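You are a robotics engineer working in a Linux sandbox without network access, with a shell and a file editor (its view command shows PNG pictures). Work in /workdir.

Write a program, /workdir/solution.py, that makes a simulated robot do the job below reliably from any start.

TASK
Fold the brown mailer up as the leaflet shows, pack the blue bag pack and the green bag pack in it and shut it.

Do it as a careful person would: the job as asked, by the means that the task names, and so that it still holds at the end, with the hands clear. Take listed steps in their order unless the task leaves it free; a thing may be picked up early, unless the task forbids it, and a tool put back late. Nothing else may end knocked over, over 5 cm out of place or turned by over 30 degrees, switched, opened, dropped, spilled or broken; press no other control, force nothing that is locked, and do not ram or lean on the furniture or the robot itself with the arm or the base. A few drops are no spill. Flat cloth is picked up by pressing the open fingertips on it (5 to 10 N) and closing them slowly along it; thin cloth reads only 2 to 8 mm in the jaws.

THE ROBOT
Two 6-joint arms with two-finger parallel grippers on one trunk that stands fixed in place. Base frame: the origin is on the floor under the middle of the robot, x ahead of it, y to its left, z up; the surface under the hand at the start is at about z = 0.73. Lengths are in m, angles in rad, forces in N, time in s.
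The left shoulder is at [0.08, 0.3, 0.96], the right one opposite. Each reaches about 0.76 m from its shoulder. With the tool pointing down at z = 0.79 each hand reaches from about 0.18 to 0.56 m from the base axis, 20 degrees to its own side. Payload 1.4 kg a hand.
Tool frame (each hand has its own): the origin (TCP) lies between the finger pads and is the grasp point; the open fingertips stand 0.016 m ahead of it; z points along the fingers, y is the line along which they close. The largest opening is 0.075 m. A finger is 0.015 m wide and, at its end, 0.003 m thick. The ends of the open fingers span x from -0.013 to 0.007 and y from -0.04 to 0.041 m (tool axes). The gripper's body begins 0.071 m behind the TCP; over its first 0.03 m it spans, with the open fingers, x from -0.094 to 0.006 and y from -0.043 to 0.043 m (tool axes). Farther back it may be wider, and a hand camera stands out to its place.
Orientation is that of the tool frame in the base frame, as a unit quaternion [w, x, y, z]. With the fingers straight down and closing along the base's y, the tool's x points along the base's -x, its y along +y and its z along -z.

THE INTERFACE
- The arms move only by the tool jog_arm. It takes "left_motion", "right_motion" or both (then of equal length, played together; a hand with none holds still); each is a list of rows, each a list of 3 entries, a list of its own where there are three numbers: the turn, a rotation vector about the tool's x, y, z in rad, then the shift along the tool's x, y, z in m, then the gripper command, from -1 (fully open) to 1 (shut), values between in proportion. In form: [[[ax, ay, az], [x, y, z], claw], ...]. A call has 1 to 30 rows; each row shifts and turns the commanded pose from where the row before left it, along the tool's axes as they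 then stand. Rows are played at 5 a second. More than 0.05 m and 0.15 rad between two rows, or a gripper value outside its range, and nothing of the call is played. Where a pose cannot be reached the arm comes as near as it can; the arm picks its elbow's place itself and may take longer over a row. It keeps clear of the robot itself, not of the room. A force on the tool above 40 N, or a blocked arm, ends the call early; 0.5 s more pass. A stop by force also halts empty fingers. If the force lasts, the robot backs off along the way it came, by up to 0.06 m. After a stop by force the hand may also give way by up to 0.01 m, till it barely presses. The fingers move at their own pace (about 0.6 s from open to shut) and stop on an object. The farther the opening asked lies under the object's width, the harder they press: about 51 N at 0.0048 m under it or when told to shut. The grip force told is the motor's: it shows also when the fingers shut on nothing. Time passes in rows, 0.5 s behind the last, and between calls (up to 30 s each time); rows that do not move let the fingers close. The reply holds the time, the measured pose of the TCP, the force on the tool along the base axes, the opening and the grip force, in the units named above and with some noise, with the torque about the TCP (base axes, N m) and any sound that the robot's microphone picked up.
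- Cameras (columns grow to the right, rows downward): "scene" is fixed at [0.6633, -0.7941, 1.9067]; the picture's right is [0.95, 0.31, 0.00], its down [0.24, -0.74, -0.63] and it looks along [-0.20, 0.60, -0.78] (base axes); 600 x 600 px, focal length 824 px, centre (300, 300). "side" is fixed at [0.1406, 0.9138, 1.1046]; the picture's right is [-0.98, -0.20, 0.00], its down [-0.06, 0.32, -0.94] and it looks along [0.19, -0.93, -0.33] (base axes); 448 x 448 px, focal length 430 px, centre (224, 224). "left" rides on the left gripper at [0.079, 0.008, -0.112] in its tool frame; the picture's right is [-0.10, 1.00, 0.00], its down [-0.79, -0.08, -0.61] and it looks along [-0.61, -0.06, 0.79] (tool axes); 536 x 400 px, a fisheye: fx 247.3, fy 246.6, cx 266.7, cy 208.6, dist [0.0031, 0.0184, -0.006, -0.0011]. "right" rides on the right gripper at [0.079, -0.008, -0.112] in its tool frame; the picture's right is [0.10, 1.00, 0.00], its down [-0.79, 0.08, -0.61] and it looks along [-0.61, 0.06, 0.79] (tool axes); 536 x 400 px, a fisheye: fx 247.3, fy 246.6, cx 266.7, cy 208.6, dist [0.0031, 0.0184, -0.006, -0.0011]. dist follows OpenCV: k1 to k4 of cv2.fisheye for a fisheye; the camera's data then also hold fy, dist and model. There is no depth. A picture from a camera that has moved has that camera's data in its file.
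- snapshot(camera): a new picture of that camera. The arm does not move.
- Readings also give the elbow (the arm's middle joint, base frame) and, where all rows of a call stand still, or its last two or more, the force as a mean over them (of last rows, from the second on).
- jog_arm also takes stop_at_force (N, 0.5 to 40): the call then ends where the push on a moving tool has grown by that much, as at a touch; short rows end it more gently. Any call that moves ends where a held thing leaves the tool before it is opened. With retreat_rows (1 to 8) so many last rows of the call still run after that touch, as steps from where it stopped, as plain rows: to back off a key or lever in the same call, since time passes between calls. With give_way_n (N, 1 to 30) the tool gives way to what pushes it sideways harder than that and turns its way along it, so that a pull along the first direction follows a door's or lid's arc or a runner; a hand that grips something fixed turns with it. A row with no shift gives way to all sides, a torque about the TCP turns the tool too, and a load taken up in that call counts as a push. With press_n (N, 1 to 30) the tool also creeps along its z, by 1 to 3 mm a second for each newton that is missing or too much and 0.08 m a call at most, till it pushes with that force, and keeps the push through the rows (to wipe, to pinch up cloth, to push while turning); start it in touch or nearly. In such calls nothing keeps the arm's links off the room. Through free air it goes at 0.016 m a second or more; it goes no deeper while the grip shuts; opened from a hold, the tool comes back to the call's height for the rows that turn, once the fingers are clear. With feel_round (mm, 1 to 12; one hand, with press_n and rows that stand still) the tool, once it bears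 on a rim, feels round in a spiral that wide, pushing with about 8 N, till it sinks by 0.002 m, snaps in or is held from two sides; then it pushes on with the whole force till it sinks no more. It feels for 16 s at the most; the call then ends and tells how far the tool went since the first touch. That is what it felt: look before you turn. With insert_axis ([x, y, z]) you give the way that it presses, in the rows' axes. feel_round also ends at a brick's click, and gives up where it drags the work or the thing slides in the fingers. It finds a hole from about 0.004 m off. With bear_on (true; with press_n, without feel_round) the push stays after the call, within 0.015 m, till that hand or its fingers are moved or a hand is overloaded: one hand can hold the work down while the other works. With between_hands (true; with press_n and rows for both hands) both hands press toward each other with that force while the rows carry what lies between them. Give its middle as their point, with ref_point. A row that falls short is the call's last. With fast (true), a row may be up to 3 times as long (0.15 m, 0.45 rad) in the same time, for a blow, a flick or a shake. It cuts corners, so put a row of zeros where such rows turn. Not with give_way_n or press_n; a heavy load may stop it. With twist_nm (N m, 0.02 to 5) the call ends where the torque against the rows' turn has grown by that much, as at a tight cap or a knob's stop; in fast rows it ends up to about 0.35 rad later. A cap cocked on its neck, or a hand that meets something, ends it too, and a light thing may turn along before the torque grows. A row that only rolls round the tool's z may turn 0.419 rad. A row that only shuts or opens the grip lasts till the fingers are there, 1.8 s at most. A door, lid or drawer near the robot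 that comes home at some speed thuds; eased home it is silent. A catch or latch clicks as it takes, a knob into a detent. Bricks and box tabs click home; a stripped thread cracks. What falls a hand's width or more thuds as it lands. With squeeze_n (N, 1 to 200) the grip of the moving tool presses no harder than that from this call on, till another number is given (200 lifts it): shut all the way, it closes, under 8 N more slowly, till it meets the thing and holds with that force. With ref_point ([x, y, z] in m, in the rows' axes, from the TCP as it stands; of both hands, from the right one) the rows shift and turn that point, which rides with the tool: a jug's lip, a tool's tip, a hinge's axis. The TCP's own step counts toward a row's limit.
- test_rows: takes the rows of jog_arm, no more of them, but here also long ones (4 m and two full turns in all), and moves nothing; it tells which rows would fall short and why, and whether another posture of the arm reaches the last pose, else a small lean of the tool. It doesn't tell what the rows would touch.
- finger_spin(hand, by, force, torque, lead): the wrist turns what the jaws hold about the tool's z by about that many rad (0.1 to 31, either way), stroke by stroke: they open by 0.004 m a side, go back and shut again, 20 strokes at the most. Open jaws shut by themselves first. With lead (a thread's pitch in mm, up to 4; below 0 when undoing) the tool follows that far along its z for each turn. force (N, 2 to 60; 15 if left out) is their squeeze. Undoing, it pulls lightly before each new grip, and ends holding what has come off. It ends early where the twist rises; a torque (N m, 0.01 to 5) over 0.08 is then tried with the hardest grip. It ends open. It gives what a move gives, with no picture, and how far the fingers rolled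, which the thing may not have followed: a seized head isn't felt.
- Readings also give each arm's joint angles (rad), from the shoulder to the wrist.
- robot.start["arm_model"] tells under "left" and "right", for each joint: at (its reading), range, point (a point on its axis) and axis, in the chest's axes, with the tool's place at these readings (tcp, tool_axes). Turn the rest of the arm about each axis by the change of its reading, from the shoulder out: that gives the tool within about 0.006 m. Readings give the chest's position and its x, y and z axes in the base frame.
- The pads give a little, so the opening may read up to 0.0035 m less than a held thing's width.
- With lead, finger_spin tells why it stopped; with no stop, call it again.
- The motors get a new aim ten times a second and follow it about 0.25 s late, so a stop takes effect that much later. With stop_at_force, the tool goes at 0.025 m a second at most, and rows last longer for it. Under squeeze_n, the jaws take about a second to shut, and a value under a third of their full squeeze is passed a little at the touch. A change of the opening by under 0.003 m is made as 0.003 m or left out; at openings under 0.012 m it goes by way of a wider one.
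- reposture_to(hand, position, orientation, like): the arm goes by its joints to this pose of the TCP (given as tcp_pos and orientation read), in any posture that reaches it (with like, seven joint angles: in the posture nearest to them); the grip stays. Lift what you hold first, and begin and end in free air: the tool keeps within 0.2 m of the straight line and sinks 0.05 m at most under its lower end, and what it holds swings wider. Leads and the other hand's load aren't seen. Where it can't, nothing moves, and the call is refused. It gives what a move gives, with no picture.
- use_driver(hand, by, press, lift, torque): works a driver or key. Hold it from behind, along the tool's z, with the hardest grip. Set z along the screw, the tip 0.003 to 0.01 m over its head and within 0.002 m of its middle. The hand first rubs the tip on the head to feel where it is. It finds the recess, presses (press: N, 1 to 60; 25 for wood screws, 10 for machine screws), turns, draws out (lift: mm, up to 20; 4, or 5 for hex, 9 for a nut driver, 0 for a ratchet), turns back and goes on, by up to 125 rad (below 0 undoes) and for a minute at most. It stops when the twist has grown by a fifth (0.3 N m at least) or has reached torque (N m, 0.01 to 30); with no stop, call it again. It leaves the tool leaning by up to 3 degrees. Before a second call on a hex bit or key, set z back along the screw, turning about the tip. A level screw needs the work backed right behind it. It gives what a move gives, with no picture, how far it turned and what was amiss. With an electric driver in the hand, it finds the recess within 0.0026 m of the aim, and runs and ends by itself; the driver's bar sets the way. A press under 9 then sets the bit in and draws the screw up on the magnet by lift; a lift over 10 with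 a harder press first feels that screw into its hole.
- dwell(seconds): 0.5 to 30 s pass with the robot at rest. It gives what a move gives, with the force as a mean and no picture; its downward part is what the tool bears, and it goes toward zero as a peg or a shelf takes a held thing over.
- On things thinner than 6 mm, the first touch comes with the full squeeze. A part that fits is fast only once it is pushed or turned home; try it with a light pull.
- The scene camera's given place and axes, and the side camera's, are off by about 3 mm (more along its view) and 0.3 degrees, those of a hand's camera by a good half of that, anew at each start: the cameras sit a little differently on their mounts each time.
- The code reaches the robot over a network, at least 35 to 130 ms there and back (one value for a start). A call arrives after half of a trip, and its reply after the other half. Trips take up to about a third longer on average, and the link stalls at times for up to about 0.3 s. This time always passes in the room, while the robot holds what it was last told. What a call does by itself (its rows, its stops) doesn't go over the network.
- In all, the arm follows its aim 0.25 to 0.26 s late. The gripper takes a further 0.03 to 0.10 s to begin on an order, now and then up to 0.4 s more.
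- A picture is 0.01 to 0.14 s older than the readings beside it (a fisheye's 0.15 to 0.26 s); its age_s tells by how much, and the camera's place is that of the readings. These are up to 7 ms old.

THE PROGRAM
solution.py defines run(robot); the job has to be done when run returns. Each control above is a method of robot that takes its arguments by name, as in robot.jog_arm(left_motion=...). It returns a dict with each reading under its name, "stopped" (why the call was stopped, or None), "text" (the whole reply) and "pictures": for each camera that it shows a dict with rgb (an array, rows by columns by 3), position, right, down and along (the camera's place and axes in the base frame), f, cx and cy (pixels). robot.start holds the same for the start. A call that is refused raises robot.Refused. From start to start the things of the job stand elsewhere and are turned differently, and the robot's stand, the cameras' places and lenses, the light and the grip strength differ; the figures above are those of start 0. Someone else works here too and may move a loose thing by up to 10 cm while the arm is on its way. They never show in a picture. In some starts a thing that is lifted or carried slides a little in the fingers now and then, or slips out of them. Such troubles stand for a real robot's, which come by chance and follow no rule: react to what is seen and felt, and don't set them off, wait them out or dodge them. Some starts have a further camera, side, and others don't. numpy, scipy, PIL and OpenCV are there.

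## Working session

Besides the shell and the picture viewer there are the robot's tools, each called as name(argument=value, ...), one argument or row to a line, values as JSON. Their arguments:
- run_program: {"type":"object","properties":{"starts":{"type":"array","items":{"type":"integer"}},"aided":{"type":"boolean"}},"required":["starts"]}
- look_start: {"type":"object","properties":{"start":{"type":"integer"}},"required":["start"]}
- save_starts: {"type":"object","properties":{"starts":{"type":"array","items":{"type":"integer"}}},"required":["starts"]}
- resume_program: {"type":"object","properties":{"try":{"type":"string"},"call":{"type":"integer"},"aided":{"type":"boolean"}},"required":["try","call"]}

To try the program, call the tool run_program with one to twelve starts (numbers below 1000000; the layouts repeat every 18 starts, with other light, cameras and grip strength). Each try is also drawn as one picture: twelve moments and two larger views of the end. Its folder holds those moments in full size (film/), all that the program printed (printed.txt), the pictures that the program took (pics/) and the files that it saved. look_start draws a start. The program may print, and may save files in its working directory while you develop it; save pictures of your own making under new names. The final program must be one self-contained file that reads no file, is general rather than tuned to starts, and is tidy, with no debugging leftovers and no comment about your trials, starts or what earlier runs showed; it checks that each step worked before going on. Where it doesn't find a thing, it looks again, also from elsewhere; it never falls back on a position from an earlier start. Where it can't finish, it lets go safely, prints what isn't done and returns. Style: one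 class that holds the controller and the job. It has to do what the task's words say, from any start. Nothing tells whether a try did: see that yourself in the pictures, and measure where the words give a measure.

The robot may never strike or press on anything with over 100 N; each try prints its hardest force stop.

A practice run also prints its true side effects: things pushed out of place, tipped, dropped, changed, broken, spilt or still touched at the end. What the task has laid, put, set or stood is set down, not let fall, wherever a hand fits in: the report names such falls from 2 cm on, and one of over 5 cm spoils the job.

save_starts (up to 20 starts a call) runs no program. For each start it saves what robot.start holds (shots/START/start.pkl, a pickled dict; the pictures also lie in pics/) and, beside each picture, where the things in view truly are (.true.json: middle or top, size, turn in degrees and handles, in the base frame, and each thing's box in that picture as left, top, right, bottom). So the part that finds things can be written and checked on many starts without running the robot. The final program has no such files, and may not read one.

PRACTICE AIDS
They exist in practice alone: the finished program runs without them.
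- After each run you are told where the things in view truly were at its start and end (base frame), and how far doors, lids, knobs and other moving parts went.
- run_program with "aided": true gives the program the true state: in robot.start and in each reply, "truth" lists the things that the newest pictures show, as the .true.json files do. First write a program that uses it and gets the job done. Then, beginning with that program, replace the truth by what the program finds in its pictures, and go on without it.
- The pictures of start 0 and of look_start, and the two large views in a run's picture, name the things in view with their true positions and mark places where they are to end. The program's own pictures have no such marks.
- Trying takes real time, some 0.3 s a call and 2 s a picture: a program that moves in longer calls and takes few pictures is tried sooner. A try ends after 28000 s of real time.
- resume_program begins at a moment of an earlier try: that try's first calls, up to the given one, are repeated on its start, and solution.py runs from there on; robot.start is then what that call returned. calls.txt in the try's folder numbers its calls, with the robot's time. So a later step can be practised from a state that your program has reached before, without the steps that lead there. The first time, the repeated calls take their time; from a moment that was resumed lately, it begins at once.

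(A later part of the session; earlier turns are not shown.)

```bash
cd /workdir && ls && cat solution.py | head -30 && cat slip.py && wc -l src/*
```

```text
__pycache__
blank.py
build.py
cams.pkl
cams.py
cmp.py
ctl.py
dev.py
dry.py
dry2.py
dry3.py
dry4.py
dry5.py
dry6.py
e1.py
e2.py
ed.py
edge.py
ends_095.png
ex.py
ex2.py
feas.py
fik.py
final.py
final_solution.py
fr.py
fr2.py
job.py
kin.py
lf.sh
lg.py
lg2.py
lg3.py
lg4.py
lt.sh
model.py
mont.py
off.py
old
pf.py
pics
px.py
pxs.py
runs
s1.py
s2.py
s3.py
s4.py
sc1.pkl
sc2.pkl
sets.pkl
sets2.pkl
sh.sh
shots
show.py
slip.py
slip71.png
slip71b.png
solution.py
src
start0
t1.py
t10.py
t11.py
t12.py
t13.py
t14.py
t15.py
t16.py
t17.py
t18.py
t19.py
t2.py
t20.py
t21.py
t22.py
t23.py
t24.py
t25.py
t3.py
t4.py
t5.py
t55.py
t6.py
t7.py
t8.py
t9.py
v
vis.pkl
vis.py
vis2.py
whole.py
wx.py
import sys; sys.path.insert(0,'/workdir')
from slip import *
run=main(trial(22,'blue',0,22),('085_start52','roll_side1'))
"""practice only: let a pack go on the last leg, then see how the recovery does"""
import sys
from dev import *
def packs(d,tag):
    for c in('scene','left','right'): d.robot.snapshot(camera=c)
    pl=d.tplace()
    for n in('blue','green'):
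        t=d.truth.get(n+' bag pack')
        if t and t['centre'][1]>-.4: print(f'  [{d.n}] {tag} {n}',(np.array(t['centre'])*1000-[*pl[:2],730])@spin(pl[2]),'yaw',round(wrap(t['yaw']-pl[2]-90)),'tilt',t.get('tilt'),'old' if t['n']<d.n-2 else '')
def trial(Y,which='blue',X=-8,shift=0):
    def f(d):
        d.QUIET=('camera','astride','gripped','grip front wall','look')
        for hand in NAME: d.angle.update(side_folds(hand, SEATED))
        d.angle.update(front=90, back=89);d.loose=('lid',)
        go=d.go;armed=[which=='blue']
        def go2(legs,rest=0,**k):
            h=next(iter(legs));way=legs[h]
            if armed[0] and isinstance(way,list) and len(way)==4 and d.width[h]==0 and d.read_width(h)>45 and sys._getframe(1).f_code.co_name=='stow_pack':
                armed[0]=False
                go({h:way[:3]+[d.leg((X,Y,80),(-90,0,-20))]})
                go({h:d.leg((X,Y,80),(-90,0,-20),62,rows=4)},rest=3)
                go({h:d.leg((X,Y,80),(-90,0,-20),0,rows=5)})
                if shift:
                    top=20+17*(which=='green')
                    go({h:[d.inside(X,Y,top+45),d.inside(X,Y,top,pace=7),d.inside(X,Y,top,push=(0,0,-4),rows=3),d.inside(X+shift,Y,top,push=(2*np.sign(shift),0,-4),pace=5)]},rest=2)
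                    packs(d,'displaced');tr('displaced',h)
                    go({h:[d.inside(X+shift,Y,top,rows=2),d.inside(-8,Y,90)]})
                packs(d,'fallen');d.mark('fallen')
                raise Trouble('let go on purpose')
            return go(legs,rest,**k)
        d.go=go2
        tr=d.trace
        def tr2(tag,*a):
            if tag in('shoved','pinched','cleared'): packs(d,tag)
            tr(tag,*a)
        d.trace=tr2;d.HIDE='ear|wall|wing'
        try:
            d.persist(d.stow_pack,'blue',0)
            if which=='green': armed[0]=True;d.persist(d.stow_pack,'green',1)
        finally:
            del d.go,d.trace;packs(d,'end')
    return f
  216 src/0_head.py
  311 src/1_arm.py
  224 src/2_sight.py
  235 src/3_survey.py
  157 src/5_walls.py
  169 src/6_sides.py
  245 src/7_lid.py
   97 src/9_tail.py
 1654 total
```

```bash
cd /workdir && cat src/6_sides.py
```

```text
    # --------------------------------------------------------- ears and side walls

    def front_grip(self, tip=0, press=14, lean=0):
        """The holder's leg, with the mailer tipped toward the holder's side or the front wall leaning out."""
        turn, pivot = rot([-tip * DEG, 0, 0]), np.array([0, 93, 0])
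        point = pivot + turn @ ((-54 - 32 * np.sin(lean * DEG), 48, 33.5) - pivot)
        return self.leg(point, turn @ attitude(-90, lean, -30), 0, push=(0, 0, -press),
                        at=(-54, 93 if tip else 35, 0), rows=4, place=self.held_place, mirror=self.holder)

    def take_box(self, hand):
        """Have a hand grip the upright front wall on its own side."""
        if self.holder != hand:
            if self.place[2] * hand < -20:
                self.turn_box(-hand, 0, 0)
            if self.holder:
                self.release_box()
                self.look()
            self.mirror = hand
            self.go({hand: dict(self.on_wall(-80, 130, 140, 88, 25, 44), swing=True)})
            self.take_front_wall(hand, 48)
            self.angle['front'] = 89
        self.mirror = hand

    def release_box(self):
        def jaws(crease, along, radius, width, **more):
            return self.on_wall(crease, along, radius, 89, 30, width, place=self.held_place, mirror=hand, **more)

        hand, self.holder = self.holder, None
        self.go({hand: [jaws(-54, 48, 32, 0, rows=3), jaws(-54, 48, 32, 30, rows=4), jaws(-54, 70, 100, 30)]})
        if self.place[2] * hand > 30:
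            self.go({hand: [self.free((275, hand * y, 170), (-hand * 90,)) for y in (-40, 120)]})
        else:
            self.go({hand: jaws(-80, 130, 140, 30)})

    def hold_box(self, hand, ahead=430):
        """Have a hand keep the mailer pressed on the table, square to the robot, for the other to work on."""
        if self.holder != hand:
            self.take_box(hand)
            self.carry(48, 90, (ahead, 0, 0), lift=2)
            self.go({hand: self.front_grip()})
            self.look()
        self.mirror = -hand

    def turn_box(self, hand, y, turn, ahead=440):
        """Turn the mailer so that its lid stands out of a wrist's way, and let go of it."""
        goal = max(ahead, self.depth), hand * y, hand * turn
        if self.holder or (np.abs(self.place - goal) > (25, 50, 12)).any():
            self.take_box(hand)
            self.carry(48, 90, goal, lift=2)
            self.release_box()
            self.look()

    def fold_ear(self, hand, end):
        """Sweep an ear (end -1 front, +1 back) far inward with the shut fingertips.

        The back wall stands free, so its ear is pushed low and far out at first:
        else the wall leans in and the ear digs into the side flap."""
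        start = (39, 34, 42, 31, 37)[self.attempt]
        radii, heights, pitch = ((start, 32), (13, 23), 30) if end > 0 else ((31, 31), (18, 18), 24)

        def sweep(angle, clear=4, radius=None, height=None, force=0, **more):
            a, radius = angle * DEG, radius or np.interp(angle, (40, 85), radii)
            along, outward = np.array([-end * np.sin(a), np.cos(a), 0]), np.array([end * np.cos(a), np.sin(a), 0])
            point = (np.array([end * 55, 90, height or np.interp(angle, (40, 85), heights)]) +
                     radius * along + clear * outward)
            roll = np.interp(angle, (10, 110), (0, -30)) if end > 0 else 0
            return self.leg(point, (86, roll, pitch), 0, push=-force * outward, **more)

        self.hold_box(-hand)
        room = 34 + 45 / np.tan(self.angle['back'] * DEG) * (end > 0)
        self.go({hand: [dict(sweep(0, room, 80, 90), swing=True), sweep(0, room, 45, 30),
                        sweep(0, room - 8), sweep(0, 14)]})
        arc = [sweep(angle, force=1.2 + 0.6 * self.attempt) for angle in np.linspace(10, 142 + 6 * end, 11)]
        self.go({hand: arc}, rest=2)
        self.trace(f'ear {self.distance(hand, arc[-1]):.1f}', hand)
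        if self.distance(hand, arc[-1]) > 17:
            raise Trouble('the ear does not give way')
        self.wait(25)
        self.go({hand: [sweep(120), sweep(90), sweep(90, 50, height=40), sweep(90, 90, height=90)]})

    def nudge_back_wall(self, hand):
        """Push the back wall upright from behind, reaching in under the lid's wing."""
        def finger(x, out=0, **more):
            return self.leg((x, 74 + out, 30 + out / 2), (0, -67, -15), 0, **more)

        self.go({hand: [dict(finger(70, 110), swing=True), finger(88, 40), finger(88),
                        finger(57, push=(-1.5, 0, 0), pace=6)]}, rest=2)
        self.trace('nudged', hand)
        self.go({hand: [finger(75, rows=3), finger(65, 110)]})
        self.angle['back'] = 88
        self.look()

    def roll_side(self, hand):
        """Lift a side flap by its edge, stand it up, roll it over the ears and seat it.

        The front wall has to lean out a little meanwhile, or the side's top comes to rest on it."""
        def finger(y, z, roll, pitch, width, force=(0, 0), **more):
            return self.leg((-10, y, z), (0, roll, pitch), width, fingertip(-1, width), push=(0, *force), **more)

        def lift(angle, force=1.0, **more):
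            c, s = np.cos(angle * DEG), np.sin(angle * DEG)
            return finger(93 + 100 * c, 100 * s, np.interp(angle, (45, 90), (-45, -10)),
                          np.interp(angle, (10, 60), (0, -36)), np.interp(angle, (60, 90), (0, 20)),
                          (-force * s, force * c), **more)

        def over(angle, radius=40, **more):
            c, s = np.cos(angle * DEG), np.sin(angle * DEG)
            y = 89 - radius * s + 2 * c
            width = np.clip(np.interp(angle, (90, 135), (108, 97)) - y, 12, 62)
            return finger(y, 60 + radius * c + 2 * s, np.interp(angle, (90, 160), (-10, 0)), -36, width,
                          (-2.5 * c, -2.5 * s), **more)

        def astride(angle, force=1.5):
            c, s = np.cos(angle * DEG), np.sin(angle * DEG)
            return self.leg((-10, 93 + 42 * c + 3 * s, 42 * s),
                            (0, max(angle - 112, -62), np.interp(angle, (40, 90), (-10, -36))),
                            66, fingertip(1, 66), push=(0, -force * s, force * c), pace=10)

        self.hold_box(-hand)
        for _ in range(2):
            if self.angle['back'] < 86:
                self.nudge_back_wall(hand)
        if self.angle['outer', hand] > 72:
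            self.go({hand: [dict(finger(150, 130, 0, -36, 38), swing=True), finger(72, 90, 0, -36, 38)]})
            return self.seat_side(hand)
        if self.angle['top', hand] + self.angle['inner', hand] > 60 and self.angle['outer', hand] > 30:
            self.go({hand: [dict(finger(150, 130, -62, -10, 66), swing=True), finger(150, 85, -62, -10, 66)] +
                           [astride(angle) for angle in (35, 50, 65, 78, 90)], -hand: self.front_grip(lean=LEAN)})
            self.snap(NAME[hand])
            self.trace('astride', hand)
        else:
            self.go({-hand: [self.front_grip(0, 2), self.front_grip(9, 2)],
                     hand: [dict(finger(260, 70, -45, 0, 0), swing=True), finger(245, 12, -45, 0, 0)]})
            self.go({hand: lift(6, 0, pace=10)})
            self.go({-hand: self.front_grip(lean=LEAN), hand: lift(14, rows=4)})
            self.trace('under', hand)
            self.go({hand: [lift(angle) for angle in (25, 35, 45, 55, 67, 80, 92)] + [over(20)]})
            self.trace('up', hand)
            self.go({hand: [over(angle, pace=10) for angle in (35, 50, 65, 80, 95)]})
        self.go({hand: [over(angle, pace=10) for angle in (110, 125, 140, 155, 170)]})
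        self.snap(NAME[hand])
        self.trace('over', hand)
        self.seat_side(hand)

    def seat_side(self, hand):
        """Squeeze the rolled side flat low down, then stroke it downward till its two tabs click."""
        def jaws(height, width, press=0, **more):
            return self.leg((-10, 96, height), (0, 0, -36), width, fingertip(1, max(width, 10)), (0, 0, -press), **more)

        self.go({hand: [jaws(28, 38, rows=4), jaws(16, 38, rows=6), jaws(18, 0, rows=7)],
                 -hand: self.front_grip(lean=LEAN)}, squeeze_n=200)
        self.trace('squeezed', hand)
        if not 5 < self.read_width(hand) < 17:
            raise Trouble('the rolled side is not in the jaws')
        stroke, squeeze = [jaws(18, 0, rows=2), jaws(10, 0, 15.5, rows=8), jaws(10, 0, 15.5, rows=2)], 8
        for lean in LEAN + np.array([0, 1, -1, 2, 0]):
            with suppress(Trouble):
                self.go({hand: stroke}, squeeze_n=squeeze)
            self.snap(NAME[hand])
            self.trace('stroked', hand)
            self.go({hand: jaws(14, 0, rows=4), -hand: self.front_grip(lean=lean * (self.clicks < 2))})
            if self.clicks >= 2:
                self.angle.update(side_folds(hand, SEATED))
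                self.go({hand: [jaws(16, 28, rows=4), self.leg((-50, 91, 90), (0, 0, -36), 28)]}, squeeze_n=200)
                return
            stroke, squeeze = [jaws(10, 0, 17, rows=10), jaws(10, 0, 17, rows=15)], 14
            self.go({hand: [jaws(14, 16, rows=3), jaws(24, 16, rows=3), jaws(24, 0, rows=8)]}, squeeze_n=squeeze)
        raise Trouble('the tabs do not click')
```

```bash
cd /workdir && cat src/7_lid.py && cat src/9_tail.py
```

```text
    # ------------------------------------------------------------- packing and lid

    def inside(self, x, y, z, width=None, **more):
        """A leg of the packing hand, with its jaws across the mailer."""
        return self.leg((x, y, z), (-90, 0, -20), width, **more)

    def face_packer(self, name):
        """Stand the mailer for the hand on a pack's side, so far out that the way round the lid stays over the table."""
        hand, out = LEFT if self.packs[name][1] > 0 else RIGHT, np.clip(self.limit - 700, 0, 95)
        self.turn_box(hand, 40 + out / 6, 50 + out / 20, 440 + out)
        self.mirror = hand
        return hand

    def reach_in(self, hand):
        self.go({hand: [dict(self.inside(-40, 200, 130, 61), swing=True), self.inside(-8, 82, 125)]})

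    def reach_out(self, hand):
        self.go({hand: self.inside(-40, 200, 130)})
        self.look()

    def locate_pack(self, name, hand, top):
        """X and Y of a pack that lies flat in the mailer, or None."""
        self.go({hand: self.inside(-10, 0, 90, 61)}, rest=4, squeeze_n=200)
        place, score = self.search_pack(name, self.picture(NAME[hand]), self.place + [0, 0, 90], top)
        offset = (self.frame()[0].T @ [*(place - self.place)[:2], 0])[:2]
        self.report('inside', name, place, score, offset)
        return offset if score > 0.55 and (np.abs(offset) < (35, 45)).all() else None

    def pinch_pack(self, hand, x, y, z, width):
        """Lower the open jaws to a place in the mailer, close them, draw them up and tell whether they hold a pack."""
        self.go({hand: [self.inside(x, y, z + 40, width), self.inside(x, y, z, pace=7)]}, rest=1)
        self.go({hand: self.inside(x, y, z, 0, rows=7)}, squeeze_n=10)
        self.trace('pinched', hand)
        self.go({hand: self.inside(x, y, z + 70, pace=12)})
        return self.read_width(hand) > 45

    def lay_pack(self, name, hand, y, top):
        """Set the held pack down in the mailer and let go of it."""
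        self.go({hand: [self.inside(-4, y, top + 5, pace=10), self.inside(-4, y, top - 11, pace=8)]}, rest=2)
        if self.read_width(hand) < 45:
            raise Trouble(f'the {name} pack has slipped from the jaws')
        self.go({hand: [self.inside(-4, y, top - 11, 61, rows=4), self.inside(-4, y, 50, pace=8)]}, squeeze_n=200)

    def clear_rim(self, hand):
        """Feel for a pack that leans on the side wall, and lay it flat on the table."""
        if self.pinch_pack(hand, -8, 82, 72, 70):
            self.go({hand: [self.inside(-8, 82, 165), self.inside(-8, 220, 165), self.inside(60, 230, 100),
                            self.inside(200, 260, 8, pace=8)]}, rest=2)
            self.trace('cleared', hand)
            self.go({hand: [self.inside(200, 260, 8, 75, rows=4), self.inside(200, 260, 130)]}, squeeze_n=200)
            self.reach_in(hand)

    def slide_pack(self, hand, x, y, top):
        """Slide a pack toward the mailer's middle with the shut fingertips on it; it lags behind them."""
        start = np.array([np.clip(x, -22, 8), y, top])
        end = np.clip(start - 1.6 * np.array([x + 1, y, 0]), (-30, -30, top), (10, 30, top))
        push = 2 * (end - start) / (np.linalg.norm(end - start) + 1) - [0, 0, 4]
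        self.go({hand: [self.inside(*start + [0, 0, 45], 0, rows=5), self.inside(*start, pace=7),
                        self.inside(*start, push=(0, 0, -4), rows=3), self.inside(*end, push=push, pace=5)]}, rest=2)
        self.trace('shoved', hand)
        self.go({hand: [self.inside(*end, rows=2), self.inside(-10, 0, 90)]})

    def centre_pack(self, name, hand, top, laid):
        """Check that a pack lies in the mailer's middle; else, or if it has fallen in, take it up and lay it anew."""
        for _ in range(8):
            offset = self.locate_pack(name, hand, top)
            if offset is None:
                break
            x, y = offset
            if laid and abs(x) < 11 and abs(y) < 8:
                return self.reach_out(hand)
            if abs(x + 1) < 5 and self.pinch_pack(hand, x, y, top - 11, 64):
                self.lay_pack(name, hand, 0, top)
                laid = True
            else:
                self.slide_pack(hand, x, y, top)
            self.reach_out(hand)
            self.reach_in(hand)
        raise Trouble(f'the {name} pack is not seen in the middle of the mailer')

    def stow_pack(self, name, level):
        """Lay a pack lengthwise in the middle of the mailer, on `level` packs that are in it already."""
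        top, hand = 20 + 17 * level, self.face_packer(name)
        if self.attempt:
            self.reach_in(hand)
            self.clear_rim(hand)
            if self.locate_pack(name, hand, top) is not None:
                return self.centre_pack(name, hand, top, laid=False)
            self.reach_out(hand)
            self.turn_box(hand, -70, 0)
            self.move_pack_aside(name, hand)
            self.park(LEFT, RIGHT)
            hand = self.face_packer(name)
        point, turn, middle = self.grip_pack(name, hand, self.packs[name])
        self.go({hand: [self.spot(point + [0, 0, 20], turn), self.inside(150, 230, 40),
                        self.inside(-8, 210, 80), self.inside(-8, middle, 80)]})
        self.trace('above', hand)
        if self.read_width(hand) < 45:
            raise Trouble(f'the {name} pack has slipped from the jaws')
        self.lay_pack(name, hand, middle, top)
        self.centre_pack(name, hand, top, laid=True)

    def panel_point(self, name, point, **folds):
        R, t = panel_poses({**self.angle, **folds})[name]
        return R @ point + t

    def fold_wing(self, hand):
        """Sweep a wing forward with one finger, then squeeze it toward the lid with the other behind.

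        The lid gives way to the push, so the finger's arc is centred ahead of it at first."""
        def finger(y, ahead, width, force=(0, 0), turn=None, **more):
            point = self.panel_point('lid', (165, y, ahead))
            return self.leg(point, (turn or heel, 0, 43), width, fingertip(1, width), push=(*force, 0), **more)

        def comfort(turn):
            corners = (190, -25, 65), (125, -25, 65), (115, 37, 65), (45, 5, 0), (170, 40, 65)
            return min(0.1, *(self.slack(hand, self.posture(hand, finger(*corner, turn=turn))) for corner in corners))

        def sweep(angle, force=0, clear=3, **more):
            c, s, radius = np.cos(angle * DEG), np.sin(angle * DEG), np.interp(angle, (60, 90), (43, 40))
            ahead = radius * s - clear * c + np.interp(angle, (0, 25, 55, 90), (0, 10, 8, 0))
            width = np.clip(ahead + np.interp(angle, (100, 135), (25, 6)), 14, 70) if angle > 90 else 65
            return finger(82 + radius * c + clear * s, ahead, width, (-force * c, -force * s), **more)

        self.hold_box(-hand, 418)
        heel = max((88, 90, 86, 92, 84, 95, 81, 98), key=comfort)
        self.go({hand: [dict(finger(190, -25, 65), swing=True), finger(125, -25, 65)]})
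        self.go({hand: [sweep(0, pace=12), sweep(15, 1.5, pace=12)]})
        push = self.insist(hand, lambda force: sweep(32, force, rows=3), 3)
        self.go({hand: [sweep(angle, np.interp(angle, (60, 120, 150), (push, 2.5, 0)), pace=12)
                        for angle in range(45, 166, 15)] + [finger(45, 5, 0, rows=4)]}, rest=2)
        self.snap(NAME[hand])
        self.trace('flat', hand)
        if not 4 < self.read_width(hand) < 12:
            raise Trouble('the wing and the lid are not in the jaws')
        self.wait(20)
        self.go({hand: [sweep(angle, rows=3) for angle in (160, 150, 135, 120, 105, 90)] +
                       [finger(125, 40, 65, pace=10), finger(170, 40, 65)]})

    def face_lid(self):
        """Stand the mailer with its front toward the right hand, as long as the lid leaves the front wall free."""
        if self.angle['lid'] < 15:
            self.turn_box(LEFT, -50, 100)
        self.mirror = LEFT

    def back_stop(self, gap, force=0, height=42, **more):
        """The left hand's shut fingertips behind the back wall."""
        return self.leg((58 + gap, 0, height), (-90, -66, -10), 0, push=(-force, 0, 0), **more)

    def stop_approach(self):
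        return [dict(self.back_stop(60, height=120), swing=True), self.back_stop(20), self.back_stop(0, pace=6)]

    def stop_retreat(self):
        return [self.back_stop(20, rows=3), self.back_stop(60, height=120)]

    def crease_tuck(self):
        """Grip the tuck flap from above and bend it forward, while the other hand backs the mailer."""
        def jaws(fold, radius=32, width=0, force=0, lid=0, **more):
            point = self.panel_point('tuck', (217.4 + radius, 10 + radius * np.tan(28 * DEG), 0), lid=lid, tuck=fold)
            turn = (-90, fold + lid + self.angle['back'] - 90, -28)
            return self.leg(point, turn, width, push=(force, 0, -force), at=(54, 15, 60), **more)

        def bend(*steps):
            self.go({RIGHT: [jaws(fold, force=force, lid=lid, rows=2) for fold, force, lid in steps],
                     LEFT: [self.back_stop(0, max(force - 1, 0), rows=2) for _, force, _ in steps]})
            return self.gap(RIGHT, jaws(steps[-1][0], lid=steps[-1][2]))

        self.face_lid()
        lid, tuck = self.angle['lid'], self.angle['tuck']
        self.go({RIGHT: [dict(jaws(tuck, 100, 50, lid=lid), swing=True), jaws(tuck, 65, 50, lid=lid),
                         jaws(tuck, 32, 36, lid=lid, pace=8), jaws(tuck, lid=lid, rows=5)], LEFT: self.stop_approach()})
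        self.check_grip(RIGHT, 'tuck flap')
        steps = np.c_[np.linspace(tuck, 94, 13), np.interp(range(13), (0, 4, 12), (0, 3.5 + lid / 15, 4.5 + lid / 15)),
                      np.interp(range(13), (0, 6, 12), (lid, -3, -9))][1:]
        for part in np.split(steps, 4):
            gap = bend(*part)
            self.snap('scene')
            self.trace(f'tuck bent {self.frame()[0].T @ gap}', RIGHT, LEFT)
            if gap[2] > 14:
                raise Trouble('the tuck flap has slid in the jaws')
        self.wait(12)
        bend((80, 2, -5), (65, 1, 0), (52, 0, 0))
        self.go({RIGHT: [jaws(52, width=30, rows=4), jaws(52, 85, 30)], LEFT: self.stop_retreat()})

    def on_tuck(self, lid, tuck, reach, force=(0, 0), height=0, width=50, **more):
        """The right hand's front finger on the tuck flap, `reach` from its crease, pushing backward and down."""
        point = self.panel_point('tuck', (217.4 + reach, 0, -2.5), lid=lid, tuck=tuck) + [0, 0, height]
        return self.leg(point, (-90, min(lid / 2.6, 20), -35), width, fingertip(-1, 50), (force[0], 0, -force[1]), **more)

    def crease_lid(self):
        """Bend the lid forward by leaning on its tuck flap."""
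        self.face_lid()
        lid, tuck = self.angle['lid'], self.angle['tuck']
        self.go({RIGHT: [dict(self.on_tuck(lid, tuck, 27, height=35), swing=True), self.on_tuck(lid, tuck, 27, pace=8)]})
        self.go({RIGHT: [self.on_tuck(angle, tuck + min((angle - lid) / 2, 12), 24, (0, 2), pace=10)
                         for angle in np.linspace(lid, 50, 7)[1:]]})
        self.insist(RIGHT, lambda force: self.on_tuck(56, tuck + 12, 24, (0, force), rows=3), 2)
        self.wait(12)
        self.snap('right')
        self.trace('lid bent', RIGHT)
        self.go({RIGHT: [self.on_tuck(48, tuck + 5, 24, rows=4), self.on_tuck(36, tuck, 24, width=70, rows=4),
                         self.on_tuck(30, tuck, 24, height=60, width=70)]})

    def tuck_lid(self):
        """Push the tuck flap in over the front wall, against the other hand; the rear finger presses the lid down."""
        def rear(x, z, roll, force=(0, 0), width=50, **more):
            return self.leg((x, 0, z), (-90, roll, -35), width, fingertip(1, 50), (force[0], 0, -force[1]), **more)

        self.face_lid()
        level, most = ((44, 6.5), (41, 7.3), (46, 6), (39, 8), (43, 7))[self.attempt]
        lid, tuck = self.angle['lid'], min(self.angle['tuck'], 80)
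        self.go({RIGHT: [dict(self.on_tuck(lid, tuck, 35, height=35), swing=True), self.on_tuck(lid, tuck, 35, pace=8)],
                 LEFT: self.stop_approach()})
        self.trace('placed', RIGHT, LEFT)
        shares = np.arange(1, 7) / 6
        push = [self.on_tuck(np.interp(share, (0, 0.6), (lid, level)), tuck + share * (114 - tuck), 35,
                             (most * share, 1.5), rows=2) for share in shares]
        self.go({RIGHT: push, LEFT: [self.back_stop(0, max(most * share - 2, 0), rows=2) for share in shares]}, rest=1)
        self.snap('right')
        for leg in [push[-1]] + [self.on_tuck(angle, 114, 35, (most, 2.5), rows=4) for angle in (54, 62, 69)]:
            self.go({RIGHT: leg})
            self.trace(f'down {self.shortfall(RIGHT, leg):.1f}', RIGHT, LEFT)
            if not -22 < self.shortfall(RIGHT, leg) < 7:
                raise Trouble('the tuck flap does not pass inside the front wall')
        self.go({RIGHT: [rear(0, 79, 16, (0, 4), rows=4), rear(-15, 83, 10, (-2, 4), rows=4),
                         rear(-28, 82, 5, (-2, 5), rows=4), rear(-28, 64, 5, (0, 7), rows=5)],
                 LEFT: self.back_stop(0, rows=4)})
        self.wait(10)
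        self.snap('right')
        self.trace('held', RIGHT, LEFT)
        self.go({RIGHT: [rear(-28, 66, 5, rows=4), rear(-35, 150, 10, width=70)], LEFT: self.stop_retreat()})

    def press_lid(self):
        """Press the lid home and keep it there till its crease has set."""
        def press(lid, force, height=0, **more):
            point = self.panel_point('lid', (195, 0, -2.5), lid=lid) + [0, 0, height]
            return self.leg(point, (-90, 10, -30), 0, push=(0, 0, -force), **more)

        lid = self.angle['lid']
        self.go({RIGHT: [dict(press(lid, 0, 50), swing=True), press(lid, 0, pace=8), press(max(lid, 80), 4, pace=6),
                         press(92, 8 + 2 * self.attempt, pace=6)]})
        self.wait(20)
        self.trace('pressed', RIGHT)
        self.go({RIGHT: [press(90, 0, rows=4), press(90, 0, 60)]})

    # --------------------------------------------------------------------- the job

    def persist(self, step, *arguments):
        """Do a step; where it goes wrong, let go, look again and repeat it."""
        for self.attempt in range(ATTEMPTS):
            try:
                return step(*arguments)
            except Trouble as trouble:
                print(f'Setback: {trouble}.')
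                self.withdraw()
                if self.attempt == ATTEMPTS - 1:
                    raise
                if self.depth:
                    self.look()

    def fold(self, expected, margin, step, *arguments, whole=False):
        """Repeat a step till its panels are seen within `margin` degrees of the expected folds.

        Where the eye cannot tell enough, `whole` also asks that the step has passed all its own checks."""
        self.clicks = 0
        for self.attempt in range(ATTEMPTS):
            passed = not whole
            try:
                step(*arguments)
                self.angle.update(expected)
                passed = True
            except Trouble as trouble:
                print(f'Setback: {trouble}.')
                self.withdraw()
            self.look(expected)
            if passed and all(self.angle[name] > angle - margin for name, angle in expected.items()):
                self.mark(step.__name__ + ''.join(map(str, arguments)))
                return
        raise Trouble('a panel does not stay folded')

    def lay_out(self):
        self.persist(self.survey)
        self.persist(self.move_pack_aside, 'blue', LEFT)
        self.persist(self.move_pack_aside, 'green', RIGHT)
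        self.persist(self.align_blank)
        self.persist(self.calibrate_arms, SURVEY_TURNS)
        self.mark('ready')

    def raise_walls(self):
        self.fold({'front': 48}, 23, self.start_front_wall)
        self.fold({'back': 40}, 15, self.start_back_wall)
        self.loose = ('back',)
        self.persist(self.stand_front_wall)
        self.fold({'back': 82}, 14, self.stand_back_wall)

    def fold_ears(self):
        for hand in (LEFT, RIGHT):
            self.fold({('front ear', hand): 88}, 38, self.fold_ear, hand, -1)
            self.fold({('back ear', hand): 88}, 38, self.fold_ear, hand, 1)

    def roll_sides(self):
        for hand in (RIGHT, LEFT):
            self.fold({('outer', hand): 90}, 18, self.roll_side, hand, whole=True)
            self.angle.update(side_folds(hand, SEATED))
        self.angle.update(front=90, back=89)
        self.loose = ('lid',)

    def pack(self):
        self.persist(self.stow_pack, 'blue', 0)
        self.mark('blue')
        self.persist(self.stow_pack, 'green', 1)
        self.mark('green')

    def fold_flaps(self):
        for hand in (LEFT, RIGHT):
            self.fold({('wing', hand): 103}, 15, self.fold_wing, hand)
        self.fold({'tuck': 54}, 19, self.crease_tuck, whole=True)
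        self.angle['tuck'] = np.clip(self.angle['tuck'], 52, 56)

    def shut(self):
        self.fold({'lid': 38, 'tuck': 54}, 16, self.crease_lid)
        self.fold({'lid': 88, 'tuck': 92}, 14, self.tuck_lid)
        self.fold({'lid': 91, 'tuck': 89, ('wing', LEFT): 98, ('wing', RIGHT): 98}, 6, self.press_lid)

    def work(self):
        stages = [('lay the work out', self.lay_out), ('raise the front and back walls', self.raise_walls),
                  ('fold the ears in', self.fold_ears), ('roll the side walls over', self.roll_sides),
                  ('put the packs in', self.pack), ('fold the wings and the tuck flap', self.fold_flaps),
                  ('shut the lid', self.shut)]
        for index, (_, stage) in enumerate(stages):
            try:
                stage()
            except Trouble as trouble:
                self.withdraw()
                print(f'Stopped, because {trouble}. Not done: ' + '; '.join(text for text, _ in stages[index:]) + '.')
                return
        print('The mailer is folded, packed and shut.')


def run(robot):
    MailerJob(robot).work()
```

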